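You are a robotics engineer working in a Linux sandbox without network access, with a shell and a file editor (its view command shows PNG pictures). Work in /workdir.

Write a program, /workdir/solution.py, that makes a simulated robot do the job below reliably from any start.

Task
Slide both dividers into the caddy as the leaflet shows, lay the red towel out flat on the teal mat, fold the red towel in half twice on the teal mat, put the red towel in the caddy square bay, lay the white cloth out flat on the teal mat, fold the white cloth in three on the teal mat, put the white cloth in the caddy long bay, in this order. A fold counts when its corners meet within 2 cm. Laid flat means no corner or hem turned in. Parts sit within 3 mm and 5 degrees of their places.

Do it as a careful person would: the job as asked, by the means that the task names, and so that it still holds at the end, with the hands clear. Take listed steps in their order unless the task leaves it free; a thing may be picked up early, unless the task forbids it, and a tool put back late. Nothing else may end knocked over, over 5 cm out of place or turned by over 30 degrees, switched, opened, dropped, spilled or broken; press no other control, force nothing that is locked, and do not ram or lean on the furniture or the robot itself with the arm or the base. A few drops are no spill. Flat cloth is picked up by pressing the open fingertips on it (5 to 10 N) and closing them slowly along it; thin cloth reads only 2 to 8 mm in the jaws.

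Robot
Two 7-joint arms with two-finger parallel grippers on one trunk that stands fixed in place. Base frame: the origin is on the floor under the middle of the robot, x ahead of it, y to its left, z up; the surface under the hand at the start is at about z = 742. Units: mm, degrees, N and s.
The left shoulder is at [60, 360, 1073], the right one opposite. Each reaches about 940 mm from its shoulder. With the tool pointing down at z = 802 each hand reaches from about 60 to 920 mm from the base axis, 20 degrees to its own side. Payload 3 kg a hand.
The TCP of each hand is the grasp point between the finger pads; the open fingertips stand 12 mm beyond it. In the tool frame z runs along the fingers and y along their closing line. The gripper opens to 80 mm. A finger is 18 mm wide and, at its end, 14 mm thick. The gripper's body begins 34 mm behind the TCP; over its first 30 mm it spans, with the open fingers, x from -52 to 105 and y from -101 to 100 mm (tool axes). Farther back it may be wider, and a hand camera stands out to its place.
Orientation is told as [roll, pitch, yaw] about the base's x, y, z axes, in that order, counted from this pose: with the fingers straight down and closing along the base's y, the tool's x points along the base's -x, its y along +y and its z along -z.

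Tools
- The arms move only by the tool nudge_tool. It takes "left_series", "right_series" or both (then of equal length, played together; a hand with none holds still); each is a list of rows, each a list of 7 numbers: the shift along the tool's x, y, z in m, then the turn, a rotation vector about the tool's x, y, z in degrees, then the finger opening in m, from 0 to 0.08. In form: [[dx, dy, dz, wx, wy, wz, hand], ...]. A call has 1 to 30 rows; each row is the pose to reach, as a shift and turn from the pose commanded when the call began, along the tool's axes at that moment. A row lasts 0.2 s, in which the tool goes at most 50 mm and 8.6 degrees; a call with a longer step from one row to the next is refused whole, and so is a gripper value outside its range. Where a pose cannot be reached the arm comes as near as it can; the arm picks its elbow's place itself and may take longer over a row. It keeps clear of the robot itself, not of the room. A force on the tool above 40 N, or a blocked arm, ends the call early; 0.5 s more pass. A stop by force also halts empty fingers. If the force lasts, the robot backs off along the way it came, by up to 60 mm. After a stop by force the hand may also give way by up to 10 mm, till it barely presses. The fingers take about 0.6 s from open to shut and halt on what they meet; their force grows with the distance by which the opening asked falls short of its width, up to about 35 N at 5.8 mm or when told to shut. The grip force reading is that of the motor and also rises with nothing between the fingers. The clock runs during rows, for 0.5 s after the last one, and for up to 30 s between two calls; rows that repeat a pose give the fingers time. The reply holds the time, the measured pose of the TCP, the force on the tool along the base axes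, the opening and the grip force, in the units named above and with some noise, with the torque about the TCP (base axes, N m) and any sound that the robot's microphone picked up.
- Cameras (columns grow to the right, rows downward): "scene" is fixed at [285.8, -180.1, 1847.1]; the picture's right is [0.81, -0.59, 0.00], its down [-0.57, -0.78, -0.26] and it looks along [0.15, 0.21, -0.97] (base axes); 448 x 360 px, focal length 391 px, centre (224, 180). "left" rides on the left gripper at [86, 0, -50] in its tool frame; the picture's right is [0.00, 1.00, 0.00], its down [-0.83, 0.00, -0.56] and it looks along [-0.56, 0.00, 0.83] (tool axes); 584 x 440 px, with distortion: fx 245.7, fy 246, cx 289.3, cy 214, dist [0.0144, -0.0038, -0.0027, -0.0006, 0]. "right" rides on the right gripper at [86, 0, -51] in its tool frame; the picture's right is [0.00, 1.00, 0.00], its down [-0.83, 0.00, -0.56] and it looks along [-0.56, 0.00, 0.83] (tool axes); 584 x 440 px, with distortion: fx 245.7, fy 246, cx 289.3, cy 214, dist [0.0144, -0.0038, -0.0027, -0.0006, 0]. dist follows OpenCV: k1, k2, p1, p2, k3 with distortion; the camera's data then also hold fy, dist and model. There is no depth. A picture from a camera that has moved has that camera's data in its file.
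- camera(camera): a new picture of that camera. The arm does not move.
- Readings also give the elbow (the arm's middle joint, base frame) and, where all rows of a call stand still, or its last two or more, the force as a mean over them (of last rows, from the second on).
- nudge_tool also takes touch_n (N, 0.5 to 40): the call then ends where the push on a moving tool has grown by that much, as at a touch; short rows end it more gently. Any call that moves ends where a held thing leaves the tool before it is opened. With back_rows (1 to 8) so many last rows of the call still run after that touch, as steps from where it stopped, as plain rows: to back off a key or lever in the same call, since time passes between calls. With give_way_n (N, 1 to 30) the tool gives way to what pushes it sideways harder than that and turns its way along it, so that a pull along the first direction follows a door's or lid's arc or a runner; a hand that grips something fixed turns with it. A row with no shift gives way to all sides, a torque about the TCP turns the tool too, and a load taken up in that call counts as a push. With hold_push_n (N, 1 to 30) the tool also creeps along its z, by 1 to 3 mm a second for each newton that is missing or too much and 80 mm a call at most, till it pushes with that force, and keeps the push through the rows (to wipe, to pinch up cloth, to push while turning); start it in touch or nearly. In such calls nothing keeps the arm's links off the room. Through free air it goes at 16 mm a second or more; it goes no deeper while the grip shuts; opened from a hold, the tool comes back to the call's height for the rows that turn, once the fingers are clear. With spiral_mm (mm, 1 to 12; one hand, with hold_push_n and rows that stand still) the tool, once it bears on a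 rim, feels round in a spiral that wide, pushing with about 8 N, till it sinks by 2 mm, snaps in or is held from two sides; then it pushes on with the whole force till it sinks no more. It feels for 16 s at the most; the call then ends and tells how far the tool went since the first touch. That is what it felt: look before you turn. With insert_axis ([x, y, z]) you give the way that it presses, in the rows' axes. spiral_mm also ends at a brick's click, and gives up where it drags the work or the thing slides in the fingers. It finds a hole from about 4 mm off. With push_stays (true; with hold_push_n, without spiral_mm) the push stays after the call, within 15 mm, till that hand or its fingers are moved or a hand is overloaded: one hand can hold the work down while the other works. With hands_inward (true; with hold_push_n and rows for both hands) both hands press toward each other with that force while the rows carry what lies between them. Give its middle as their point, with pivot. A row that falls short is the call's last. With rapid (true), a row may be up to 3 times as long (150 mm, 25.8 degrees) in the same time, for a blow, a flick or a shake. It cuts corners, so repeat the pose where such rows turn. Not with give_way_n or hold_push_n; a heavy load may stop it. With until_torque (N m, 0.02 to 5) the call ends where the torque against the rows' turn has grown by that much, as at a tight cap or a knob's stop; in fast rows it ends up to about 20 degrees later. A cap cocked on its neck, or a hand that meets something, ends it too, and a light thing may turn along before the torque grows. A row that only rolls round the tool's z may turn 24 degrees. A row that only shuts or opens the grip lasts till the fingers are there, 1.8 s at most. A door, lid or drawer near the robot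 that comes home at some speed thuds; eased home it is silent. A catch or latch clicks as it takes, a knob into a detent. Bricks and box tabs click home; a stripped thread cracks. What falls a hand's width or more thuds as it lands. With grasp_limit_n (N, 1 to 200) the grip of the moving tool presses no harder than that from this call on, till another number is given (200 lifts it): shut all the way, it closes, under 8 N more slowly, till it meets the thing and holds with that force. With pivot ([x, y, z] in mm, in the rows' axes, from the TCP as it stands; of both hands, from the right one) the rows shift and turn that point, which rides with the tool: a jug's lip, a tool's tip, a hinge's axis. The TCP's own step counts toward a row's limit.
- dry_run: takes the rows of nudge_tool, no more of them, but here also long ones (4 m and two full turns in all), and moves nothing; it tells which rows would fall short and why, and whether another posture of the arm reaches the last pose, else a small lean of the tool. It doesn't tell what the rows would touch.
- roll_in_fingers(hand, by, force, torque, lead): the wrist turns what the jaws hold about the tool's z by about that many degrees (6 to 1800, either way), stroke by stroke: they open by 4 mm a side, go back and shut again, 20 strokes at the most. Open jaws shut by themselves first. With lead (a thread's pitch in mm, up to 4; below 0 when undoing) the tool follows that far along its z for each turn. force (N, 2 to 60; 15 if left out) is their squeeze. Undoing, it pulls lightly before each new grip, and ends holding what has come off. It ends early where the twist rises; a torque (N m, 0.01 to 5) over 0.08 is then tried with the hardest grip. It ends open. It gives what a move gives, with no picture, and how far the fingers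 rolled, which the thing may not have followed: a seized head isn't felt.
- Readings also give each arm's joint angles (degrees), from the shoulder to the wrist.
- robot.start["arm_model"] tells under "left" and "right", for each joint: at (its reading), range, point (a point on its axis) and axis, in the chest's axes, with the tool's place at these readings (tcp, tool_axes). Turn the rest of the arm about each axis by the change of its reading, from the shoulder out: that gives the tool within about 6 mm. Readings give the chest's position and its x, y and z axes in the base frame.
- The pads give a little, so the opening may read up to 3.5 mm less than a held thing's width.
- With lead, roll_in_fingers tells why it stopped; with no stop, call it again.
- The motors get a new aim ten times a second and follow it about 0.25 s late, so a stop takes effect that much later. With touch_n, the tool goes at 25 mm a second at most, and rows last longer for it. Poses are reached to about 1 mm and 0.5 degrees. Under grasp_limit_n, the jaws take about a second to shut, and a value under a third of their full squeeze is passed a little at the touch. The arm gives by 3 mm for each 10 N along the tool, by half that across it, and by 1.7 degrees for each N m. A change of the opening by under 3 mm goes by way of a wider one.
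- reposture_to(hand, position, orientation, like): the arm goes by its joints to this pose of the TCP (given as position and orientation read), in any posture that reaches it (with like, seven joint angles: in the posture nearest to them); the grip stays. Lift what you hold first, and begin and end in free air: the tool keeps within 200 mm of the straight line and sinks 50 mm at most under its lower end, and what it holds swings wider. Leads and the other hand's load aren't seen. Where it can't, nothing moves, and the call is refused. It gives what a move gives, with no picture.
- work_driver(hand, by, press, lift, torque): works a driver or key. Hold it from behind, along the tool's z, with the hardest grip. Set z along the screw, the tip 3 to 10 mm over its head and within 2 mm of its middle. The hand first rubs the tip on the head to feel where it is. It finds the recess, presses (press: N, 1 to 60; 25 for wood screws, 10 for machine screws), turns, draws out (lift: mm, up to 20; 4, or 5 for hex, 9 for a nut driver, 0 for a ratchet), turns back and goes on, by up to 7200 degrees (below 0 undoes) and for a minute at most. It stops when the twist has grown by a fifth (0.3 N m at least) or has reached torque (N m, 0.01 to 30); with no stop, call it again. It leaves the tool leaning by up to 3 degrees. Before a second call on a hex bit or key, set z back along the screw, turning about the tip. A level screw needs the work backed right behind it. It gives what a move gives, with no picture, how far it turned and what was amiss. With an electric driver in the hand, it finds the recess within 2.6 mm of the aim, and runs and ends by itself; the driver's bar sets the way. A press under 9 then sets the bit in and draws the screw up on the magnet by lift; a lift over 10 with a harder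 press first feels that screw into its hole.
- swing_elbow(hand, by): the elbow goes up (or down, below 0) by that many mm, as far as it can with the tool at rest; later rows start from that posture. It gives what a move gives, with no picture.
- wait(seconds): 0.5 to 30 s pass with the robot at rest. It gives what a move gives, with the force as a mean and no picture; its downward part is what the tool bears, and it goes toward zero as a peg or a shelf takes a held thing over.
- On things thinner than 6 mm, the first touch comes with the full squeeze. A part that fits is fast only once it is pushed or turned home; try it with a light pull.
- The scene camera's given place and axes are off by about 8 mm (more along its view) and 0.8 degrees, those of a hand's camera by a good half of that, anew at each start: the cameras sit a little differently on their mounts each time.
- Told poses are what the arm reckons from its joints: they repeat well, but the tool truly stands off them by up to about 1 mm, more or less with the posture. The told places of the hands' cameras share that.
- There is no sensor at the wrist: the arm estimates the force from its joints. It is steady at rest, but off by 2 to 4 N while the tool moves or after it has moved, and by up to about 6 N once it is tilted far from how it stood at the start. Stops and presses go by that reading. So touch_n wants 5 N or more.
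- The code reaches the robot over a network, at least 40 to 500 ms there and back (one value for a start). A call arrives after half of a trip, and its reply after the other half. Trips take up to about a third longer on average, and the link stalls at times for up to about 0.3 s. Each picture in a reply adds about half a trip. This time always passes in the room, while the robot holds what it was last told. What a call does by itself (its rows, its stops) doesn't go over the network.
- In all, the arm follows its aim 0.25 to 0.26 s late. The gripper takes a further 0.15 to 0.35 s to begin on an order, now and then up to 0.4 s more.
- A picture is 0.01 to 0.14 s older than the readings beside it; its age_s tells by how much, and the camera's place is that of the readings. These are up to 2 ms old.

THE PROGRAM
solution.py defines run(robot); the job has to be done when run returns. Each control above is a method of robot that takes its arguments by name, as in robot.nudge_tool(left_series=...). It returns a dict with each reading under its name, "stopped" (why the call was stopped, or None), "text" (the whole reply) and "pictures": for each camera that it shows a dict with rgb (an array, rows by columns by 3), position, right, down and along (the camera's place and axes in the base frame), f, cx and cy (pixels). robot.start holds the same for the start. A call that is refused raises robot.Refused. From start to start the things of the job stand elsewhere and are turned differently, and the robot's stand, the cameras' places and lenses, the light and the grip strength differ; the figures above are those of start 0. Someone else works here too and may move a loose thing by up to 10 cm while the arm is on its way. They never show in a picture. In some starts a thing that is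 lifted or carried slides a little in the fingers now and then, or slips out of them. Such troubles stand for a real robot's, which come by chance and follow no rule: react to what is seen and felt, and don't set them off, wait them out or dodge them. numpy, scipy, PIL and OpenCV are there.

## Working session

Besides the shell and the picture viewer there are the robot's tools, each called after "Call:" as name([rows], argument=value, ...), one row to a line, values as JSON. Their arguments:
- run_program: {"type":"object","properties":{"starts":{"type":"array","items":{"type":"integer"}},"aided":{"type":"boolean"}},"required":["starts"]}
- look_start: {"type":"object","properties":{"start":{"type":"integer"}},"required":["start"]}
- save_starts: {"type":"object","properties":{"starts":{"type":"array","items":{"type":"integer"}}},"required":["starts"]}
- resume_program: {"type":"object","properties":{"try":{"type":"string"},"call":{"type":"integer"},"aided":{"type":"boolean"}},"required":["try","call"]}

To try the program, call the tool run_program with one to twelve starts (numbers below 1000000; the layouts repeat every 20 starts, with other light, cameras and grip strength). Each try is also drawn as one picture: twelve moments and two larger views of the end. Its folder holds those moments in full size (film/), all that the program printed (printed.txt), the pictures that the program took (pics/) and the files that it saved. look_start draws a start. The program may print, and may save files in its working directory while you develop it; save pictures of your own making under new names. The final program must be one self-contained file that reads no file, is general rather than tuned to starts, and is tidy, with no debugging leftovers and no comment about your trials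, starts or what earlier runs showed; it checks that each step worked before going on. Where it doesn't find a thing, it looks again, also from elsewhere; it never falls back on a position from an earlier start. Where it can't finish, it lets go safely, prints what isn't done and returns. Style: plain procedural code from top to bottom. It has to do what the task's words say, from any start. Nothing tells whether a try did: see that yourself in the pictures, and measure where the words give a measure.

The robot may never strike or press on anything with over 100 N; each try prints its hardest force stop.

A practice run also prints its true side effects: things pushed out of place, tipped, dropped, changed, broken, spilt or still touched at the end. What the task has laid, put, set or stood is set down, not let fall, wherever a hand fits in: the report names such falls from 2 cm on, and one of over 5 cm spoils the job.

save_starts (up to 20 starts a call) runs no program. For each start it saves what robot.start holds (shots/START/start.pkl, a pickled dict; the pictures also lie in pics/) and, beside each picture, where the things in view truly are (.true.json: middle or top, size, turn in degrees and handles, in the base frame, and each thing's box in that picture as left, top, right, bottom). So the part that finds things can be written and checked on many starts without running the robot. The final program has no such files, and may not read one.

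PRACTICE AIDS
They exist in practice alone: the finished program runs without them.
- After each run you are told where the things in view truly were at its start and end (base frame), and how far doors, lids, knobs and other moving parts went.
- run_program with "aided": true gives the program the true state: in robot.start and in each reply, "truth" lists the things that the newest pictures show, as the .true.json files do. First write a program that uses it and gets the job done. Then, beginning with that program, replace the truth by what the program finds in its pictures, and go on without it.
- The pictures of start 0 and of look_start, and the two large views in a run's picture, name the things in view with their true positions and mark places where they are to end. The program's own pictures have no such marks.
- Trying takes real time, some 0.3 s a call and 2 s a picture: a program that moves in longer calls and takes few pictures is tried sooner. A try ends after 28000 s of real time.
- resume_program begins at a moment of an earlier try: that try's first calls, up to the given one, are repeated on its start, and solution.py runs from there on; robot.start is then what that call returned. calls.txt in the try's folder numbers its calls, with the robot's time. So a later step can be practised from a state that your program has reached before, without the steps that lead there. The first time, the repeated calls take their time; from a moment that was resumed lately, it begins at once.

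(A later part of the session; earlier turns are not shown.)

```bash
cd /workdir/dev; cat p50_cloth_seeing.py p60_cloth.py | head -c 29000
```

```text
# ---------------------------------------------------------------- seeing cloth

def white_mask(chart):
    """What is pale and colourless on the bench, leaving out the caddy and whatever stands behind the mat."""
    grey = colour_mask(chart["rgb"], "grey")
    parts = blobs(ndimage.binary_opening(~grey & chart["seen"] & (chart["rgb"].sum(axis=-1) > 90), iterations=3), 3000)
    if not parts:
        return np.zeros_like(grey)
    coloured, bench = np.any(parts, axis=0), np.zeros(grey.shape, np.uint8)
    cv2.fillConvexPoly(bench, cv2.convexHull(np.argwhere(coloured)[:, ::-1].astype(np.int32)), 1)
    size = CADDY_SIZE + 6
    for box in (box_corners(STATE["caddy"]["middle"], STATE["caddy"]["angle"], size, size, 0),
                box_corners(on_mat(MAT_SIZE[0] / 2 + 208, 0), mat_heading(), 400, MAT_SIZE[1], 0)):
        cv2.fillConvexPoly(bench, np.int32((box[:, :2] - chart["origin"]) / chart["grain"])[:, ::-1], 0)
    return grey & (bench > 0) & (chart["rgb"][..., 1] > 0.7 * np.median(chart["rgb"][coloured, 1]))


def spot_cloth(views, colour):
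    """The cloth's outline and shading, and whether all of it shows; glare, which moves from view to view, drops out."""
    middle = np.mean([view["place"] for view in views], axis=0)
    charts = [plan(view, STATE["mat"]["z"] + 2, middle, 380) for view in views]
    chart, seen = charts[0], np.all([chart["seen"] for chart in charts], axis=0)
    masks = [colour_mask(chart["rgb"], "red") if colour == "red" else white_mask(chart) for chart in charts]
    mask = ndimage.binary_opening(np.all(masks, axis=0) & seen, iterations=2)
    hidden = ~ndimage.binary_erosion(seen, iterations=3)
    shade = np.log(cv2.GaussianBlur(chart["rgb"].sum(axis=2), (0, 0), 1.0) + 20)
    found = []
    for part in blobs(mask, 6000)[:4]:
        part = cv2.morphologyEx(part.astype(np.uint8), cv2.MORPH_CLOSE, cv2.getStructuringElement(cv2.MORPH_ELLIPSE, (17, 17))) > 0
        border = resampled(outline(chart, part))
        inner = ndimage.binary_erosion(ndimage.binary_fill_holes(part), iterations=5)
        if box_round(border)[2] < 1.55 * CLOTH_SIDE and box_round(border)[3] > 45:
            found.append(dict(box_of(border), border=border, whole=not (part & hidden).any(),
                              points=chart["origin"] + np.argwhere(inner), shades=shade[inner]))
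    return max(found, key=lambda cloth: cloth["whole"], default=None)


def see_cloth(colour, near):
    """Look down on the cloth, which is thought to lie near this point."""
    for _ in range(4):
        hand = "left" if near[1] > -170 else "right"
        park(other(hand))
        asides = (80, -80) if colour == "white" and np.abs(from_mat(near)).max() > 70 else (0,)
        found = spot_cloth([look_down(hand, np.minimum(near + [0, aside], [620, 440]), 380) for aside in asides], colour)
        cloth = found or search(lambda view: spot_cloth([view], colour), CLOTH_NAME[colour])
        if found and cloth["whole"] and np.linalg.norm(cloth["middle"] - near) < 110:
            return cloth
        near = cloth["middle"]
    raise Trouble(f"the {CLOTH_NAME[colour]} is not seen whole")


def box_of(border):
    """The least rectangle round an outline, and how far its worst corner is from the outline."""
    middle, angle, length, width = box_round(border)
    gaps = [np.linalg.norm(border - corner[:2], axis=1).min() for corner in box_corners(middle, angle, length, width, 0)]
    return {"middle": middle, "angle": angle, "length": length, "width": width, "gap": max(gaps),
            "area": cv2.contourArea(border.astype(np.float32))}


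def unevenness(cloth, point, radius):
    """How much the cloth's shading varies round a point: about 0 where it lies smooth, 1 or more at a fold."""
    shades = cloth["shades"][np.linalg.norm(cloth["points"] - point, axis=1) < radius]
    return math.log((shades.std() + 0.004) / 0.016) if len(shades) > 20 else 2.0


def resampled(border, spacing=1.0):
    """A closed line, smoothed and with evenly spaced points."""
    border = ndimage.gaussian_filter1d(border.astype(float), 1.2, axis=0, mode="wrap")
    loop = np.vstack([border, border[:1]])
    run = np.concatenate([[0.0], np.cumsum(np.linalg.norm(np.diff(loop, axis=0), axis=1))])
    marks = np.arange(0, run[-1], spacing)
    return np.column_stack([np.interp(marks, run, loop[:, k]) for k in (0, 1)])


def corners_of(cloth):
    """The tips of an outline, in order round it, each with the two edges that leave it and a mark for how like a true corner it is."""
    border, count = cloth["border"], len(cloth["border"])
    ahead, behind = np.roll(border, -14, axis=0) - border, border - np.roll(border, 14, axis=0)
    bend = np.degrees(np.arctan2(behind[:, 0] * ahead[:, 1] - behind[:, 1] * ahead[:, 0], np.sum(ahead * behind, axis=1)))
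    corners = []
    for k in np.flatnonzero((bend > 42) & (bend == ndimage.maximum_filter1d(bend, 25, mode="wrap"))):
        edges, waviness = [], 0.0
        for way in (1, -1):
            points = border[(k + way * np.arange(4, 30)) % count]
            direction = np.linalg.svd(points - points.mean(axis=0), full_matrices=False)[2][0]
            direction *= np.sign(direction @ (points[-1] - points[0]))
            edges.append((points.mean(axis=0), direction))
            waviness += np.std((points - points.mean(axis=0)) @ across(direction))
        angle = (heading(edges[1][1]) - heading(edges[0][1])) % 360
        tip, bluntness = border[k], 10.0
        if 30 < angle < 140:
            meeting = edges[0][0] + edges[0][1] * np.linalg.solve(np.column_stack([edges[0][1], -edges[1][1]]), edges[1][0] - edges[0][0])[0]
            bluntness = np.linalg.norm(meeting - tip)
            tip = meeting if bluntness < 4 else tip
        flaw = abs(angle - 88) / 18 + waviness / 2 + max(bluntness - 2, 0) / 6 + 1.4 * unevenness(cloth, tip, 22)
        corners.append({"tip": tip, "index": k, "angle": angle, "inward": towards(heading(edges[0][1]) + angle / 2), "flaw": flaw})
    return corners


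# ---------------------------------------------------------------- handling cloth
# A grip is a dict of the tool's axes and of where the TCP stands with the fingers open (start) and shut (end).
TUNE = dict(rounds=7, zdir=-1, trail=-1, sbite=54.0, sthick=2.0, wwide=56.0, hbite=50.0, hthick=3.8, hand2="left", fheight=30.0, fover=8.0, fstroke=0.0)


def over_mat(xy, height):
    """The place for the TCP that has the fingertips this high over the mat's level."""
    return at(xy, STATE["mat"]["z"] + TIP + height)


def from_mat(xy):
    """How far ahead of the mat's middle and how far left of it a point is."""
    return (xy - on_mat(0, 0)) @ np.column_stack([towards(mat_heading()), across(towards(mat_heading()))])


def work_place():
    """The middle of a cloth that is laid out: a little to the left, which keeps the right hand off the caddy."""
    return on_mat(-18, 16)


def easy_yaw(hand, closing):
    """The yaw, easiest on the wrist, that has the fingers close along this direction."""
    return wrapped(heading(closing) + 90, -45 * SIDE[hand], 180)


def upright(hand, yaw, gap=CLOTH_SIDE):
    """Tool axes for work on the mat: the camera lifted a little, or the right hand leaning away where the left one is close."""
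    leans = (-5, 0, 0, 8) if hand == "left" else (-16, -13, -13, 7)
    return turned(yaw, np.interp(gap, (96, 106, 135, 200), leans))


def leaning(pose, way, angle):
    """The tool axes with the hand leant over towards this direction."""
    return Rotation.from_rotvec(angle * at(across(way), 0), degrees=True).as_matrix() @ pose


def on_cloth(border, points):
    return all(cv2.pointPolygonTest(border.astype(np.float32), tuple(point), False) > 0 for point in points)


def face_grip(spot, pose, wide=44.0, most=80.0):
    """A pinch of the top layer round a spot."""
    return {"start": spot, "end": spot, "wide": wide, "bite": 32.0, "pose": pose, "most": most}


def surface_grip(border, tip, closing, pose):
    """A pinch of the top layer, as near to a tip of the outline as both open fingertips stand on the cloth; or None."""
    feet = np.array([a * 35 * closing + b * 10 * across(closing) for a in (-1, 1) for b in (-1, 1)])
    shifts = np.array(list(itertools.product(np.arange(-66, 67, 3.0), repeat=2)))
    for shift in shifts[np.argsort(np.linalg.norm(shifts, axis=1))]:
        if on_cloth(border, tip + shift + feet):
            return face_grip(tip + shift, pose)
    return None


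def edge_grip(border, point, inward, yaw):
    """A pinch of the hem near a point, or None: one fingertip holds the cloth down, the other sweeps the hem up to it."""
    bite, lead, breadth = 34.0, 13.0, 8.0
    offsets = (border - point) @ np.column_stack([inward, across(inward)])
    lanes = [offsets[(np.abs(offsets[:, 1] - lane) < 1.5) & (np.abs(offsets[:, 0]) < 40), 0] for lane in (-breadth, 0, breadth)]
    if not all(len(lane) for lane in lanes):
        return None
    edge = [lane.min() for lane in lanes]
    pad = point + (np.median(edge) + bite) * inward
    wide = min(bite + lead + np.median(edge) - min(edge), 78.0)
    if not on_cloth(border, [pad + a * inward + b * across(inward) for a in (0, 12) for b in (-breadth, breadth)]):
        return None
    return {"start": pad - wide / 2 * inward, "end": pad + 2 * inward, "wide": wide, "bite": bite,
            "pose": leaning(turned(yaw), inward, -2.4), "most": 80.0}


def scoop_grip(edge, inward, pose, bites, thickness, most=80.0):
    """A pinch of all layers: one fingertip rests on the cloth while the other scrapes along the mat and sweeps the edge up to it.

    bites says how far in the first one rests, at the first try and at the next ones.
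    """
    bite, rows = bites[0], []
    for outer in np.linspace(-12, bite, int((12 + bite) / 3.5) + 1):
        lean = min(math.degrees(math.asin(thickness / (bite - outer + 14))), 2.6 * thickness)
        rows.append((edge + (bite + outer) / 2 * inward, leaning(pose, inward, -lean), bite - outer))
    return {"start": rows[0][0], "end": rows[-1][0], "wide": rows[0][2], "bite": bite, "pose": rows[0][1], "most": most,
            "rows": rows, "next": scoop_grip(edge, inward, pose, bites[1:], thickness, most) if bites[1:] else None}


def corner_grip(hand, border, tip, inward, turn):
    """A pinch of the hem as near to a corner as there is room for the fingertips and, if it can be, for the hand; or None."""
    sideways = -SIDE[hand] * across(towards(turn))
    grips = [grip for inset in range(16, 40, 2) if (grip := edge_grip(border, tip + inset * sideways, inward, turn - 90 * SIDE[hand]))]
    return max(grips, key=lambda grip: in_reach(hand, grip), default=None)


def edge_point(border, through, outward, breadth=4.0):
    """Where a line through a point leaves the outline, in this direction."""
    offsets = (border - through) @ np.column_stack([outward, across(outward)])
    lane = offsets[np.abs(offsets[:, 1]) < breadth, 0]
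    if not len(lane):
        raise Trouble("the cloth has an odd shape")
    return through + lane.max() * outward


def hover_over(grips):
    """Bring the open hands over their grips from outside, leant away from a near shoulder so that no elbow swings aside."""
    hovers = {}
    for hand, grip in grips.items():
        between = grip["start"] - (grips[other(hand)]["start"] if len(grips) == 2 else position(other(hand))[:2])
        spot = grip["start"] + unit(between) * max(210 - np.linalg.norm(between), 0) / 2
        lean = np.interp(stretch_to(hand, spot), (350, 450), (22, 0))
        hovers[hand] = [(over_mat(xy, height), leaning(grip["pose"], unit(spot - SHOULDER[hand]), share * lean), grip["wide"])
                        for xy, height, share in ((spot, 150, 1.0), (spot, 90, 0.9), (grip["start"], 36, 0.2))]
    lift_clear(grips)
    for hand, points in hovers.items():
        swing(hand, *points[0][:2])
    go({hand: points[:2] for hand, points in hovers.items()})
    go({hand: points[2] for hand, points in hovers.items()}, step=25.0, rest=1)


def press_through(rows, push, **options):
    """Keep the fingertips pressed on the cloth through these rows of (point, axes, opening), going on after a stop."""
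    for _ in range(5):
        why = play({hand: [(at(xy, position(hand)[2]), pose, grip) for xy, pose, grip in each[:1] * 5 + each]
                    for hand, each in rows.items()}, hold_push_n=push, **options)
        if not why:
            return
        show("JOLT", list(rows))  #D
        row = re.search(r"row (\d+)", why)
        done = max(int(row.group(1)) - 7, 0) if row else 0
        rows = {hand: each[min(done, len(each) - 1):] for hand, each in rows.items()}
        push = max(push - 1.0, 6.0)


def touch_down(grips):
    move({hand: (over_mat(grip["start"], 7), grip["pose"]) for hand, grip in grips.items()}, step=5.0, touch_n=12)


def closing_rows(grip):
    """The rows of (point, axes, opening) that shut a grip slowly."""
    rows = grip.get("rows") or [(grip["start"] + share * (grip["end"] - grip["start"]), grip["pose"], (1 - share) * grip["wide"])
                                for share in np.linspace(0, 1, int(grip["wide"] / 4) + 1)]
    return rows + rows[-1:] * 2


def squeeze(grips, choosy):
    """Press the open fingertips on the cloth, close them slowly along it, and raise them a little.

    A choosy hand whose jaws are wedged apart by a ruck spreads the cloth out again.
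    """
    press_through({hand: closing_rows(grip) for hand, grip in grips.items()}, 9.0)
    set_grip({hand: 0.0 for hand in grips})
    show("pinched", list(grips)); log("wide", [grip["wide"] for grip in grips.values()])  #D
    wedged = {hand: closing_rows(grip)[-3::-1] for hand, grip in grips.items() if choosy and opening(hand) > grip["most"]}
    if wedged:
        log("WEDGED", list(wedged))  #D
        press_through({hand: rows + rows[-1:] * 2 for hand, rows in wedged.items()}, 7.0)
    move({hand: (position(hand) + 10 * UP,) for hand in grips}, step=4.0, rest=2)
    log("raised", *[opening(hand) for hand in grips])  #D


def pinch(grips):
    """Take hold of the cloth by these grips; a hand that has not got it tries again, a little differently."""
    hover_over(grips)
    empty = grips
    for choosy in (True, True, False, False):
        touch_down(empty)
        squeeze(empty, choosy)
        empty = {hand: grip.get("next") or dict(grip, wide=grip["wide"] if "rows" in grip else min(grip["wide"] + 6, 78.0))
                 for hand, grip in empty.items() if not holding(hand)}
        if not empty:
            return
        move({hand: (over_mat(grip["start"], 24), grip["pose"], grip["wide"]) for hand, grip in empty.items()}, step=10.0, rest=3)
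    release(grips)
    raise Trouble("the fingers did not catch the cloth")


def carry(goals, step=24.0, rest=0):
    """Move with cloth in the fingers."""
    why = move(goals, step, rest)
    if not all(holding(hand) for hand in goals):
        raise Trouble("the cloth slipped out of the fingers")
    if why:
        raise Trouble(why)


def release(hands, wide=28.0):
    """Open the fingers and draw them back out of the cloth."""
    set_grip({hand: wide for hand in hands})
    move({hand: (position(hand) - 75 * axes(hand)[:, 2],) for hand in hands}, step=16.0)


def drop_edge(hands, way, wide=56.0):
    """Let a trailed edge fall forward: the leading finger opens away from it while the other stays."""
    play({hand: [(position(hand) + at(share * wide / 2 * way, 0), axes(hand), wide) for share in (0, 0.1, 0.3, 0.55, 0.8, 0.95)]
          for hand in hands})


def stroke_out(hands, way, wide, length):
    """Let a trailed edge fall forward, and brush it down with the trailing finger."""
    drop_edge(hands, way, wide)
    move({hand: (position(hand) + at(length * way, 0),) for hand in hands}, step=8.0)
    lift_clear(hands)


def side_by_side(middle, gap, height, turn):
    """Waypoints for both hands, this far apart about a point, with their cameras outward."""
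    return {hand: (over_mat(middle + SIDE[hand] * gap / 2 * across(towards(turn)), height), upright(hand, turn - 90 * SIDE[hand], gap))
            for hand in HANDS}


def together(*steps):
    return {hand: [step[hand] for step in steps] for hand in HANDS}


def hands_gap():
    return np.linalg.norm(position("left") - position("right"))


def drag(hand, grip, end, height):
    """Pinch the cloth and trail it straight to a point."""
    park(other(hand))
    pinch({hand: grip})
    way = unit(end - grip["end"])
    carry({hand: [(over_mat(grip["end"] + 12 * way, height),), (over_mat(end - 12 * way, height),), (over_mat(end, 10),)]}, rest=1)
    release([hand], 44.0)


def pinch_pair(grips):
    """Make two edge pinches side by side; where they lie close, the left hand goes first and leans away."""
    between = grips["left"]["end"] - grips["right"]["end"]
    if np.linalg.norm(between) > 165:
        pinch(grips)
        return
    first = "left"
    park(other(first))
    pinch({first: grips[first]})
    pose = turned(yaw_and_lean(first, grips[first]["pose"])[0], -18)
    carry({first: (at(grips[first]["end"] + 2 * SIDE[first] * unit(between), STATE["mat"]["z"] + 12) - TIP * pose[:, 2], pose)}, step=8.0)
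    pinch({other(first): grips[other(first)]})


def shake(hands):
    """Shake out the hanging cloth."""
    play({hand: [(position(hand) + rise * UP, axes(hand), 0.0) for rise in (60, -10, 90, -10, 90, -10, 0, 0)] for hand in hands}, rapid=True)


def lay_out(hem):
    """Lift the cloth by the two corners of a hem, draw the hem straight, and trail the cloth onto the mat."""
    turn, grips = hem["turn"], hem["grips"]
    (pinch_pair if hem["by edge"] else pinch)(grips)
    way = -towards(mat_heading()) * np.sign(hem["inward"] @ towards(turn))
    end = work_place() + (CLOTH_SIDE / 2 - grips["left"]["bite"] + 4) * way + 14 * towards(mat_heading())
    if not hem["by edge"]:
        end = end + 35 * across(towards(mat_heading()))
    start, gap = end - 228 * way, hands_gap()
    held = (position("left") + position("right"))[:2] / 2
    lifted, wider = held + 55 * hem["inward"], max(gap, 150.0)
    if way @ towards(mat_heading()) > 0:
        lifted = on_mat(max(from_mat(lifted)[0], 30), from_mat(lifted)[1])
    centred = on_mat(from_mat(lifted)[0], from_mat(start)[1])
    carry(together(side_by_side(held + 0.6 * (lifted - held), gap, 55, turn), side_by_side(lifted, gap, 130, turn)), step=30.0)
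    for middle, height, share in (((lifted + centred) / 2, 200, 0.4), (centred, 240, 0.8), ((centred + start) / 2, 260, 1.0), (start, 260, 1.0)):
        raise_elbow("left", 45)
        carry(side_by_side(middle, wider, height, turn + (mat_heading() - turn) * share), step=30.0)
    raise_elbow("left")
    move(side_by_side(start, CLOTH_SIDE - 18, 260, mat_heading()), step=4.0, touch_n=6)
    gap = hands_gap() - 7
    log("gap", gap)  #D
    carry(side_by_side(start, gap, 260, mat_heading()))
    shake(HANDS)
    low = 40 if hem["by edge"] else 6
    steps = [(-226, 232), (-25, max(low, 44)), (6, max(low, 24)), (2, low)]
    carry(together(*[side_by_side(end + ahead * way, gap, height, mat_heading()) for ahead, height in steps]), step=22.0, rest=1)
    if hem["by edge"]:
        drop_edge(HANDS, way)
    else:
        set_grip({hand: 10.0 for hand in HANDS}, 2)
        press_through({hand: [(position(hand)[:2] + 24 * share * way, axes(hand), 10 + 44 * share) for share in [*np.linspace(0, 1, 9), 1, 1]]
                       for hand in HANDS}, 5.0)
    release(HANDS, 56.0)
    return way


def draw_smooth(cloth, way):
    """Press on the two corners on this side and slide the cloth a little that way, which unrolls a hem tucked under at the other."""
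    corners, (ahead, left) = square_corners(cloth), cloth_axes(cloth)
    grips = {hand: dict(face_grip(corners[np.sign(way @ ahead), SIDE[hand]] - 36 * way - 30 * SIDE[hand] * left,
                                  upright(hand, heading(ahead) - 90 * SIDE[hand])), wide=6.0) for hand in HANDS}
    hover_over(grips)
    touch_down(grips)
    press_through({hand: [(grip["start"] + share * (32 * way + 2 * SIDE[hand] * left), grip["pose"], 6.0) for share in np.linspace(0, 1, 9)]
                   for hand, grip in grips.items()}, 6.0)
    lift_clear(HANDS)
    return cloth["middle"] + 28 * way


def in_reach(hand, grip):
    """Whether the hand can make this grip, with its body clear of the dividers and of what stands behind the mat."""
    dividers = [plate_point(plate, along, 0, DIVIDER_HEIGHT / 2) for plate in map(seated_plate, DIVIDER_LENGTH)
                for along in np.linspace(-plate["length"] / 2, plate["length"] / 2, 25)]
    x, y, z = ((dividers - over_mat(grip["start"], 0)) @ grip["pose"]).T
    touching = (z < -31) & (x > -54) & (x < 108) & (np.abs(y) < np.where(x < 36, 104, 45))
    ahead, left = from_mat(grip["start"])
    behind = max(from_mat((over_mat(grip["start"], 0) + grip["pose"] @ [x, y, 0])[:2])[0] for x in (-40, 40) for y in (-100, 100))
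    return (stretch_to(hand, grip["start"]) < REACH - 10 and not touching.any() and ahead > -175
            and behind < (236 if left < 290 else 280))


def grips_for(border, ends, inward, turn, by_edge):
    """Grips for the two corners of a hem: at the edge if that is wished and both hands have room to stand upright, else on the face."""
    grips = {hand: corner_grip(hand, border, ends[hand]["tip"], inward, turn) for hand in HANDS}
    if by_edge and all(grips.values()) and np.linalg.norm(grips["left"]["end"] - grips["right"]["end"]) > 118:
        return grips, True
    grips = {hand: surface_grip(border, ends[hand]["tip"], inward, None) for hand in HANDS}
    gap = np.linalg.norm(grips["left"]["end"] - grips["right"]["end"]) if all(grips.values()) else 0.0
    if gap < 100:
        return None, False
    return {hand: dict(grips[hand], pose=upright(hand, turn - 90 * SIDE[hand], gap)) for hand in HANDS}, False


def best_hem(cloth, trailed, folded):
    """The two corners most likely to be the ends of one hem that both hands can take, with a mark for how doubtful that is.

    trailed is the direction in which the cloth was last drawn; the hem that came last then is the likeliest to be clean.
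    Only a far hem is taken by its edge, and none while the cloth lies folded.
    """
    border, hems = cloth["border"], []
    for first, second in itertools.permutations(corners_of(cloth), 2):
        chord = second["tip"] - first["tip"]
        length, inward = np.linalg.norm(chord), across(unit(chord))
        turn = wrapped(heading(chord) - 90, 10, 180)
        if not 0.48 * CLOTH_SIDE < length < 1.06 * CLOTH_SIDE or not -48 < turn < 68:
            continue
        between = np.roll(border, -first["index"], axis=0)[:(second["index"] - first["index"]) % len(border)]
        bulge = (between - first["tip"]) @ inward
        doubt = (first["flaw"] + second["flaw"] + abs(length - CLOTH_SIDE + 10) / 30 + max(-bulge.min() - 4, 0) / 10
                 + max(bulge.max() - 12, 0) / 20 + abs(turn) / 60 - inward @ trailed)
        if doubt > 16:
            continue
        ends = dict(zip(HANDS, sorted((first, second), key=lambda corner: -corner["tip"] @ across(towards(turn)))))
        grips, by_edge = grips_for(border, ends, inward, turn, not folded and inward @ towards(turn) < 0)
        if grips:
            doubt += sum(max(np.linalg.norm(grips[hand]["end"] - ends[hand]["tip"]) - 42, 0) for hand in HANDS) / 15
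            doubt += 2.5 * (cloth["area"] > 0.7 * CLOTH_SIDE ** 2 and inward @ towards(mat_heading()) > 0)
            hems.append({"grips": grips, "by edge": by_edge, "ends": ends, "turn": turn, "inward": inward, "doubt": doubt})
    return min(hems, key=lambda hem: hem["doubt"], default=None)


def haul(cloth, hem):
    """Slide the whole cloth, with this hem trailing, to where both hands reach its corners; returns its new middle."""
    shifts = [(length + 2 * abs(angle), length, towards(heading(hem["inward"]) + angle - 4))
              for length in range(0, 260, 10) for angle in range(-180, 180, 10)]
    for _, length, way in sorted(shifts, key=lambda shift: shift[0]):
        shift = (length + 40) * way
        places = from_mat(cloth["border"] + shift)
        if (places[:, 0].min() > -165 and places[:, 1].min() > -150 and places[:, 1].max() < 358
                and all(in_reach(hand, dict(grip, start=grip["start"] + length * way)) for hand, grip in hem["grips"].items())):
            spot = 0.45 * hem["ends"]["left"]["tip"] + 0.55 * hem["ends"]["right"]["tip"] + 60 * hem["inward"]
            for hand in sorted(HANDS, key=lambda each: stretch_to(each, spot)):
                grip = surface_grip(cloth["border"], spot, hem["inward"], turned(easy_yaw(hand, hem["inward"])))
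                if grip and in_reach(hand, grip):
                    log("FETCH", grip["end"], shift, hand)  #D
                    drag(hand, grip, grip["end"] + shift, 12)
                    return cloth["middle"] + shift
    return trail_corner(cloth)


def trail_corner(cloth):
    """Trail the cloth across the mat by its best corner on the far right."""
    for corner in sorted(corners_of(cloth), key=lambda corner: 15 * corner["flaw"] - corner["tip"] @ towards(mat_heading() - 50)):
        hand, closing = "left" if corner["tip"][1] > 40 else "right", across(corner["inward"])
        grip = surface_grip(cloth["border"], corner["tip"], closing, upright(hand, easy_yaw(hand, closing)))
        if grip and in_reach(hand, grip):
            log("DRAW", corner["tip"], corner["flaw"])  #D
            drag(hand, grip, on_mat(55, -90), 25)
            return on_mat(0, 0)
    raise Trouble("no corner of the cloth is in reach")


def cloth_axes(cloth):
    """The directions of a squarely laid cloth's edges that point away from the robot and to its left."""
    ahead = towards(wrapped(cloth["angle"], mat_heading(), 90))
    return ahead, across(ahead)


def square_corners(cloth):
    """The corners of a squarely laid cloth, by (far or near, left or right) as 1 or -1."""
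    ahead, left = cloth_axes(cloth)
    return {(a, b): cloth["border"][np.argmax(cloth["border"] @ (a * ahead + b * left))] for a in (1, -1) for b in (1, -1)}


def lies_flat(cloth, slack):
    corners = square_corners(cloth)
    sides = [np.linalg.norm(corners[a, b] - corners[b, -a]) for a, b in corners]
    log("sides", np.array(sides), cloth["area"])  #D
    return min(sides) > CLOTH_SIDE - 30 and cloth["gap"] < 23 and cloth["area"] > (0.925 - 0.02 * slack) * CLOTH_SIDE ** 2


def flatten(colour, near, trailed, folded):
    """Lay the cloth out until it lies flat in the work place; trailed tells which hem to prefer at first."""
    laid, slack = False, 0
    for done in itertools.count():
        cloth = see_cloth(colour, near)
        near = cloth["middle"]
        dcloth(colour, cloth)  #D
        if lies_flat(cloth, slack) and np.linalg.norm(near - work_place()) < 45:
            return cloth
        if done == TUNE["rounds"]:
            if cloth["area"] > 0.8 * CLOTH_SIDE ** 2: log("NOTFLAT"); return cloth  #D
            raise Trouble("it does not lie flat")
        hem = best_hem(cloth, trailed, folded)
        try:
            if laid and cloth["area"] > 0.8 * CLOTH_SIDE ** 2 and cloth["gap"] < 35:
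                log("SMOOTH")  #D
                laid, slack = False, min(slack + 1, 2)
                near = draw_smooth(cloth, -unit(trailed))
            elif not hem:
                near = trail_corner(cloth)
            elif not all(in_reach(hand, hem["grips"][hand]) for hand in HANDS):
                trailed = 2 * hem["inward"]
                near = haul(cloth, hem)
            else:
                log("LAY", hem["grips"]["left"]["end"], hem["grips"]["right"]["end"], hem["turn"], hem["doubt"], hem["by edge"])  #D
                trailed, laid, folded = 1.5 * lay_out(hem), hem["by edge"], False
                near = work_place()
        except Trouble as trouble:
            print(f"{CLOTH_NAME[colour]}: {trouble}")
            log("TROUBLE", trouble); show()  #D
            let_go()


def crease_spot(cloth, side, way, share):
    """A point just inside the edge on this side, so far along it in this direction, and the end of that edge."""
    through = cloth["middle"] + (CLOTH_SIDE / 2 - 35) * side
    first, last = (edge_point(cloth["border"], through, each) for each in (-way, way))
    spot = edge_point(cloth["border"], first + share * (last - first), side) - 17 * side
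    return spot, spot + (1 - share) * (last - first)


def fold_in_half(cloth):
    """Take the far hem by its corners, and lay it over onto the near hem."""
    (ahead, left), border, corners = cloth_axes(cloth), cloth["border"], square_corners(cloth)
    grips = {hand: corner_grip(hand, border, corners[1, SIDE[hand]], -ahead, heading(ahead)) for hand in HANDS}
    if not all(grips.values()):
        raise Trouble("its far corners cannot be taken")
    pinch(grips)
    paths = {}
    for hand, grip in grips.items():
        held, outward = grip["end"], SIDE[hand] * left
        end = edge_po
```

```bash
cd /workdir/dev; cat p50_cloth_seeing.py p60_cloth.py | tail -c +29001; cat p70_job.py dbg.py e37.py
```

```text
int(border, held - 10 * outward, -ahead, 10.0) + (grip["bite"] - TUNE["fover"]) * ahead
        end = edge_point(border, end, outward) - np.linalg.norm(edge_point(border, held, outward) - held) * outward
        log("fold", hand, held, end)  #D
        low = TUNE["fheight"]
        paths[hand] = [(over_mat(held + share * (end - held), height),)
                       for share, height in ((0.08, 34), (0.3, 68), (0.55, 72), (0.8, max(50, low)), (0.96, max(22, low)), (1, low))]
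    carry(paths, step=16.0, rest=1)
    peek("f")  #D
    if TUNE["fstroke"]:
        stroke_out(HANDS, -ahead, 48.0, TUNE["fstroke"])
    else:
        drop_edge(HANDS, -ahead)
        release(HANDS, 56.0)
    return cloth["middle"] - CLOTH_SIDE / 4 * ahead


def peek(tag, hands=("left",)):  #D
    [shot(h, "t_%04d_%s%s" % (STATE["reading"]["time"], h[0], tag)) for h in hands]; tshow(STATE["cloth"], "hang")  #D


def fold_again(cloth):
    """Take one end of the doubled cloth, lay it over onto the other end, and brush its hem out."""
    hand = TUNE["hand2"]
    ahead, left = cloth_axes(cloth)
    way, bite, pose = SIDE[hand] * left, 56.0, turned(heading(ahead))
    near, far = (edge_point(cloth["border"], cloth["middle"] - 16 * ahead, each, 12.0) for each in (-way, way))
    park(other(hand))
    pinch({hand: scoop_grip(near, way, pose, [bite], 2.3)})
    held, end = near + bite * way, far + (2 - bite) * way
    carry({hand: [(over_mat(held + share * (end - held), height), pose)
                  for share, height in ((0.08, 30), (0.3, 54), (0.55, 56), (0.8, 36), (0.96, 14), (1, 8))]}, step=16.0, rest=1)
    drop_edge([hand], way, 48.0)
    spot, pose = position(hand)[:2], leaning(pose, way, -8)
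    press_through({hand: [(spot + tug * way, pose, 48.0) for tug in (0, 0, 0, 2, 4, 6, 8, 10, 10)]}, 4.0)
    move({hand: [(over_mat(spot + along * way, 12),) for along in (12, 40)]}, step=8.0)
    lift_clear([hand])
    return cloth["middle"] + CLOTH_SIDE / 4 * way


def fold_in_three(cloth):
    """Pinch up a crease a third of the way in from one hem, and draw it over to the other hem."""
    ahead, left = cloth_axes(cloth)
    way, wide = TUNE["zdir"] * ahead, TUNE["wwide"]
    spots = {hand: crease_spot(cloth, SIDE[hand] * left, way, 0.34) for hand in HANDS}
    pinch({hand: face_grip(spots[hand][0], upright(hand, heading(ahead) - 90 * SIDE[hand]), wide) for hand in HANDS})
    carry({hand: [(over_mat(spots[hand][1] - (wide / 2 + 9 + back) * way, height),) for back, height in ((105, 30), (65, 42), (25, 24), (0, 8))]
           for hand in HANDS}, step=16.0, rest=1)
    stroke_out(HANDS, way, 36.0, wide / 2 - 2)
    return cloth["middle"] + CLOTH_SIDE / 3 * way


def square_poses(middle, height, turn):
    """Waypoints for both hands at the ends of the folded towel's far edge; near the right shoulder they lean ahead."""
    lean = np.interp(stretch_to("right", middle - 51 * across(towards(turn))), (300, 390), (22, 0))
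    points = {}
    for hand, (place, pose) in side_by_side(middle, 102, height, turn).items():
        pose = leaning(leaning(pose, across(towards(turn)), 15 * (TUNE["hand2"] == "right")), towards(turn), lean)
        points[hand] = (place - TIP * UP - TIP * pose[:, 2], pose)
    return points


def stow_square(cloth):
    """Take the folded towel by both ends of its closed far edge, and trail it over the near rim into the square bay."""
    (ahead, left), corners, bite = cloth_axes(cloth), square_corners(cloth), TUNE["hbite"]
    inside = (corners[1, 1] + corners[1, -1]) / 2 - 30 * ahead
    inside = (edge_point(cloth["border"], inside, left) + edge_point(cloth["border"], inside, -left)) / 2 - 2 * SIDE[TUNE["hand2"]] * left
    poses = square_poses(inside, 0, heading(ahead))
    pinch({hand: scoop_grip(edge_point(cloth["border"], inside + 51 * SIDE[hand] * left, ahead, 9.0), -ahead, poses[hand][1], [bite], TUNE["hthick"])
           for hand in HANDS})
    held = sum(position(hand) + TIP * axes(hand)[:, 2] for hand in HANDS)[:2] / 2
    hanging = np.linalg.norm(edge_point(cloth["border"], held, -ahead) - held)
    turn = wrapped(STATE["caddy"]["angle"], 0, 90)
    way, bay, high = towards(turn), bay_middle("red"), hanging + CADDY_HEIGHT + 40
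    carry(together(square_poses(held - 0.15 * hanging * ahead, 0.6 * hanging, heading(ahead)), square_poses(held, high, heading(ahead))), step=16.0)
    log("square", held, hanging); peek("1", HANDS)  #D
    carry(together(square_poses(bay - 60 * way + 130 * across(way), high, turn), square_poses(bay - 106 * way, high, turn)), step=18.0, rest=2)
    show("over")  #D
    steps = [(-106, hanging + 24), (-80, max(hanging - 5, 66)), (-52, 52), (-18, 26), ((hanging - bite) / 2, 16)]
    carry(together(*[square_poses(bay + along * way, height, turn) for along, height in steps]), step=12.0, rest=1)
    show("stow"); peek("2", HANDS)  #D
    drop_edge(HANDS, way, 52.0)
    lift_clear(HANDS)
    move({"left": (position("left") + at(120 * across(way), 0),)})


def strip_poses(middle, gap, height, turn, share):
    """Waypoints for the hands at the two ends of the strip; by this share they lean apart, to pass one behind the other."""
    points = {}
    for hand, lean in (("left", 14), ("right", -12)):
        pose = leaning(turned(turn - 90 * SIDE[hand]), towards(turn), share * lean)
        points[hand] = (at(middle + gap / 2 * SIDE[hand] * across(towards(turn)), STATE["mat"]["z"] + height) - TIP * pose[:, 2], pose)
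    return points


def lift_strip(cloth):
    """Take the folded cloth at both ends of its lower crease and lift it clear; returns the fingertips' gap and how far it hangs."""
    (ahead, left), corners, bite = cloth_axes(cloth), square_corners(cloth), TUNE["sbite"]
    way = TUNE["zdir"] * ahead
    edges = {hand: edge_point(cloth["border"], corners[-TUNE["zdir"], SIDE[hand]] - 25 * SIDE[hand] * left, -way, 9.0) for hand in HANDS}
    pinch({hand: scoop_grip(edges[hand], way, turned(heading(ahead) - 90 * SIDE[hand]), [bite], TUNE["sthick"]) for hand in HANDS})
    tips = {hand: (position(hand) + TIP * axes(hand)[:, 2])[:2] for hand in HANDS}
    held, gap = (tips["left"] + tips["right"]) / 2, np.linalg.norm(tips["left"] - tips["right"])
    hanging = np.linalg.norm(edge_point(cloth["border"], held, way) - held)
    carry(together(strip_poses(held, gap, 50, heading(ahead), 0.0),
                   strip_poses(on_mat(-10, from_mat(held)[1]), gap, hanging + CADDY_HEIGHT + 55, heading(ahead), 0.0)), step=16.0)
    log("strip", gap, hanging); peek("1", HANDS)  #D
    return gap, hanging


def stow_strip(cloth):
    """Take the folded cloth by both ends and set it into the long bay, with the right elbow out of the left arm's way."""
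    gap, hanging = lift_strip(cloth)
    turn = wrapped(STATE["caddy"]["angle"], 0, 180) + 90
    left, bay, high = towards(turn), bay_middle("white"), hanging + CADDY_HEIGHT + 55
    halfway = strip_poses(STATE["caddy"]["middle"] + 65 * left - 20 * towards(turn - 90), gap, high, turn - 55, 0.4)
    carry(halfway, step=18.0)
    STATE["reading"] = STATE["robot"].swing_elbow(hand="right", by=-60)
    nearly = strip_poses(bay + 50 * left, gap, high, turn - 30, 0.6)
    way = TUNE["trail"] * left
    end = TUNE["trail"] * (hanging - TUNE["sbite"]) / 2
    if TUNE["trail"] > 0:
        carry(together(nearly, strip_poses(bay, gap, high, turn - 10, 0.8), strip_poses(bay - 28 * left, gap, high, turn, 1.0)), step=18.0, rest=2)
        steps = ((-28, hanging + 20, 1.0), (end + 4, 26, 0.8), (end + 4, 21, 0.75))
    else:
        carry(together(nearly, strip_poses(bay + 62 * left, gap, high, turn - 10, 0.8), strip_poses(bay + 62 * left, gap, hanging + 56, turn, 0.8)), step=18.0, rest=2)
        steps = ((42, 62, 0.8), (36, 44, 0.75), (end + 8, 22, 0.7), (end, 18, 0.7))
    carry(together(*[strip_poses(bay + along * left, gap, height, turn, share) for along, height, share in steps]), step=10.0, rest=1)
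    show("stow"); peek("2", HANDS)  #D
    drop_edge(HANDS, way, 50.0)
    move({hand: (position(hand) + 80 * UP,) for hand in HANDS}, step=16.0)
    move({"left": [nearly["left"], halfway["left"]]})


def bay_middle(colour):
    inner = CADDY_SIZE / 2 - CADDY_WALL
    if colour == "red":
        return in_caddy(STATE["caddy"], (SHORT_SLOT - 2 - inner) / 2, (LONG_SLOT + 2 + inner) / 2)
    return in_caddy(STATE["caddy"], 0, (LONG_SLOT - 2 - inner) / 2)


# ---------------------------------------------------------------- the job

def has_size(cloth, length, width):
    """Whether the cloth's outline is a full rectangle of about this size."""
    return abs(cloth["length"] - length) < 20 and abs(cloth["width"] - width) < 22 and cloth["gap"] < 30


def fold_up(colour):
    """Lay the cloth out flat and fold it, beginning afresh if a fold comes out wrong; returns it as last seen."""
    folds = {"red": ((fold_in_half, (CLOTH_SIDE, CLOTH_SIDE / 2)), (fold_again, (CLOTH_SIDE / 2, CLOTH_SIDE / 2))),
             "white": ((fold_in_three, (CLOTH_SIDE, CLOTH_SIDE / 3 + 5)),)}[colour]
    near = search(lambda view: spot_cloth([view], colour), CLOTH_NAME[colour])["middle"]
    trailed, folded, done = towards(mat_heading()) * (colour == "red"), False, 0
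    for _ in range(3 * len(folds)):
        if done == 0:
            cloth = flatten(colour, near, trailed, folded)
        fold, size = folds[done]
        try:
            near = fold(cloth)
        except Trouble as trouble:
            print(f"{CLOTH_NAME[colour]}: {trouble}")
            log("TROUBLE", trouble); show()  #D
            let_go()
            near = cloth["middle"]
        cloth = see_cloth(colour, near)
        dcloth(colour, cloth, "F%d" % (done + 1))  #D
        if has_size(cloth, *size):
            done += 1
        elif done == 0 or not has_size(cloth, *folds[done - 1][1]):
            log("BADFOLD")  #D
            near, trailed, folded, done = cloth["middle"], towards(mat_heading()) * (4 if colour == "red" else -4), True, 0
        if done == len(folds):
            return cloth
    raise Trouble("its folds do not come out right")


def follow_caddy():
    """See where the caddy stands by now."""
    park("right")
    caddy = fit_caddy(look("right"), STATE["caddy"])
    log("follow", caddy and caddy["middle"], caddy and caddy["angle"]); tshow("caddy")  #D
    if caddy is None:
        find_caddy()
    else:
        STATE["caddy"] = caddy


def put_away(colour):
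    """Flatten and fold the cloth, and put it into its bay."""
    STATE["cloth"] = CLOTH_NAME[colour]; log("VAR", colour)  #D
    cloth = fold_up(colour)
    follow_caddy()
    (stow_square if colour == "red" else stow_strip)(cloth)
    park("left")
    look_down("right", bay_middle(colour), 340); log("CLOTH", _N[0], "END", bay_middle(colour)); tshow(CLOTH_NAME[colour]); tshow("caddy")  #D


# ---- debugging helpers (not part of the final program)
import pickle, time, json
_T0 = time.time()
_STARTS = [[440.7, 390.9, 1061.3, 482.9, -54.1, 1009.8], [567.7, 380.4, 1040.0, 558.8, -120.7, 1001.8], [484.6, 297.8, 989.7, 409.2, -33.4, 1062.1], [543.4, 417.4, 992.3, 481.3, -61.7, 1011.0], [444.5, 288.9, 980.6, 482.6, -48.0, 1041.8], [448.1, 360.9, 1049.0, 538.0, -112.3, 989.2], [492.8, 434.7, 1067.6, 621.3, -107.8, 1082.1], [507.5, 372.0, 1026.2, 482.2, -53.0, 1015.3], [522.2, 314.7, 1016.4, 407.7, -43.5, 1079.7], [492.3, 339.7, 1021.4, 600.6, -125.3, 1082.4], [548.1, 420.9, 1014.2, 406.9, -55.6, 1047.4], [482.6, 345.3, 1042.8, 408.4, -41.6, 1068.1], [538.2, 365.0, 1080.3, 478.6, -78.6, 1016.0], [399.6, 351.4, 1047.3, 577.4, -138.1, 985.7], [511.2, 396.5, 981.2, 581.6, -145.9, 1032.3], [469.8, 300.3, 1062.8, 667.0, -125.9, 1005.1], [430.6, 339.7, 1015.6, 409.0, -33.8, 1086.0], [574.8, 385.6, 1053.0, 409.4, -35.6, 1048.1], [544.4, 383.7, 1066.9, 615.1, -102.4, 1083.8], [452.5, 311.0, 1042.3, 614.8, -114.5, 1047.4]]
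def variant(robot):
    p = np.array(robot.start["left_position"] + robot.start["right_position"])
    return int(np.argmin([np.linalg.norm(p - q) for q in _STARTS]))
def log(*a):
    with open("log.txt", "a") as f:
        print("[%.0f|%.0f]" % (STATE["reading"]["time"], time.time() - _T0), *[np.round(x, 1).tolist() if isinstance(x, (np.ndarray, float, np.floating)) else x for x in a], file=f)
def show(tag="", hands=HANDS):
    r = STATE["reading"]
    log(tag, *[f"{h[0]}: {r[h+'_position']} {r[h+'_orientation']} F{r[h+'_wrist_force']} w{r[h+'_grip_width']} g{r[h+'_grasp_force']}" for h in hands], r["stopped"] or "")
def tfind(name, r=None):
    for t in (r or STATE["reading"]).get("truth") or []:
        if t["name"] == name: return t
def tshow(name, tag=""):
    t = tfind(name)
    if t and "own_corners" in t: log(tag, name, [[int(v) for v in c] for c in t["own_corners"]], "open", 100*t["lies_open"], "top", t["top_z"])
    elif t: log(tag, name, t.get("centre"), t.get("yaw"), t.get("tilt"))
    return t
def shot(cam, name):
    r = STATE["robot"].camera(camera=cam)
    q = dict(r["pictures"][cam]); q["truth"] = r.get("truth"); q["cam"] = cam
    q["read"] = {k: v for k, v in STATE["reading"].items() if k not in ("pictures", "truth", "arm_model")}
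    pickle.dump(q, open(name + ".pkl", "wb"))
    if r.get("truth"): STATE["reading"]["truth"] = r["truth"]
    return q
def dbegin(robot):
    STATE.update(robot=robot, reading=robot.start, grip={h: (0.0 if robot.start[h + "_grasp_force"] > 10 else robot.start[h + "_grip_width"]) for h in HANDS})
    STATE.update(balance={h: np.ones(3, np.float32) for h in HANDS}, mount={h: np.zeros(6) for h in HANDS}, mat={"z": SURFACE})
_N = [0]
def look(hand):
    _N[0] += 1
    r = STATE["robot"].camera(camera=hand)
    q = dict(r["pictures"][hand]); q["truth"] = r.get("truth"); q["cam"] = hand
    q["read"] = {k: v for k, v in STATE["reading"].items() if k not in ("pictures", "truth", "arm_model")}
    q["state"] = {k: v for k, v in STATE.items() if k not in ("robot", "reading")}
    import sys
    q["caller"] = [sys._getframe(k).f_code.co_name for k in (1, 2)]
    pickle.dump(q, open("v%03d.pkl" % _N[0], "wb"))
    if r.get("truth"): STATE["reading"]["truth"] = r["truth"]
    log("look", _N[0], hand, *q["caller"])
    return view_of(q, hand)
def watch_arm():
    j = np.radians(STATE["reading"]["left_joint angles"]); m = 316 * np.sin(-j[1]) * np.sin(j[0])
    if m > 105: log("WALL", int(m), position("left").astype(int).tolist(), np.degrees(j).astype(int).tolist())
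def dcloth(colour, b, tag=""):
    log("CLOTH", _N[0], tag, b["middle"], b["angle"], "LxW", b["length"], b["width"], "gap", b["gap"], "area%", 100 * b["area"] / CLOTH_SIDE ** 2)
    tshow(CLOTH_NAME[colour])
def quick(robot):
    """Stand-in for the survey: one calibration of the left camera."""
    STATE["mat"] = {"middle": np.array([525.0, 40.0]), "angle": 0.0, "length": 340.0, "width": 320.0, "z": 742.0}
    STATE["caddy"] = {"middle": np.array([510.0, -295.0]), "angle": 0.0}
    park("right"); calibrate("left")
def quickstate():
    STATE["mat"] = {"middle": np.array([525.0, 40.0]), "angle": 0.0, "length": 340.0, "width": 320.0, "z": 742.0}
    STATE["caddy"] = {"middle": np.array([510.0, -295.0]), "angle": 0.0}
def quick_dividers():
    """Open loop, for cloth experiments only."""
    park("right")
    for kind, y in (("long", 472.5), ("short", 417.0)):
        plate = standing_plate(kind, (510.0, y), 0.0, 794.0); goal = seated_plate(kind)
        held = take_standing("left", plate, goal)
        hover, pose = hand_for(held, goal, 70)
        go({"left": [(at(position("left"), hover[2]),), (hover, pose)]}, step=40.0)
        settle("left", *hand_for(held, goal, 42))
        move({"left": hand_for(held, goal, -2)}, step=5.0, touch_n=9); show("put " + kind, ["left"])
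        set_grip({"left": 20.0}); go({"left": (position("left") + 90 * UP,)})
def quick_red_away():
    grip = {"start": np.array([449.0, 309.0]), "end": np.array([449.0, 309.0]), "wide": 70.0, "pose": turned(-45), "most": 80.0}
    pinch({"left": grip})
    move({"left": [(np.array([449.0, 309.0, 1000.0]),), (np.array([450.0, -225.0, 1000.0]), turned(-45)), (np.array([450.0, -225.0, 830.0]),)]})
    set_grip({"left": 60.0}); move({"left": (np.array([450.0, -225.0, 980.0]),)})
CAP = [1e9, 4000]
_watch = watch_arm
def watch_arm():
    _watch()
    if STATE["reading"]["time"] > CAP[0] or time.time() - _T0 > CAP[1]: raise TimeoutError("cap")
def run(robot):
    import traceback
    dbegin(robot); v=variant(robot)
    k=[0,1,2,3,4,5,6,8,9,10,13,16].index(v)
    quickstate(); CAP[0]=470; CAP[1]=1350
    if k<6:
        col='red'
        var=[dict(fheight=30.,fover=8.,hand2='left',hbite=50.),dict(fheight=8.,fover=2.,fstroke=30.,hand2='right',hbite=50.),
             dict(fheight=18.,fover=6.,fstroke=24.,hand2='right',hbite=42.),dict(fheight=40.,fover=10.,hand2='right',hbite=56.,hthick=4.2),
             dict(fheight=12.,fover=4.,fstroke=36.,hand2='left',hbite=42.,hthick=4.2),dict(fheight=22.,fover=6.,hand2='left',hbite=56.)][k]
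    else:
        col='white'
        var=[dict(zdir=1,sbite=54.,sthick=2.2,wwide=56.),dict(zdir=-1,sbite=54.,sthick=2.2,wwide=56.),dict(zdir=1,sbite=44.,sthick=2.0,wwide=62.),
             dict(zdir=-1,trail=1,sbite=54.,sthick=2.4,wwide=62.),dict(zdir=1,sbite=50.,sthick=2.4,wwide=52.),dict(zdir=-1,trail=1,sbite=48.,sthick=2.0,wwide=52.)][k-6]
    try:
        try: quick_dividers()
        except Trouble as t: log('DIV',t); set_grip({'left':40.0})
        if col=='white': quick_red_away()
        park('right'); calibrate('left')
        TUNE.update(var,rounds=4); log('VAR',col,var); STATE['cloth']=CLOTH_NAME[col]
        cloth=fold_up(col)
        (stow_square if col=='red' else stow_strip)(cloth)
        park('left'); look_down('right',bay_middle(col),340); log('CLOTH',_N[0],'END',bay_middle(col)); tshow(CLOTH_NAME[col]); tshow('caddy')
    except Exception as t:
        print('FAILED',t); log('FAILED',traceback.format_exc()[-500:] if not isinstance(t,(Trouble,TimeoutError)) else t); show()
```

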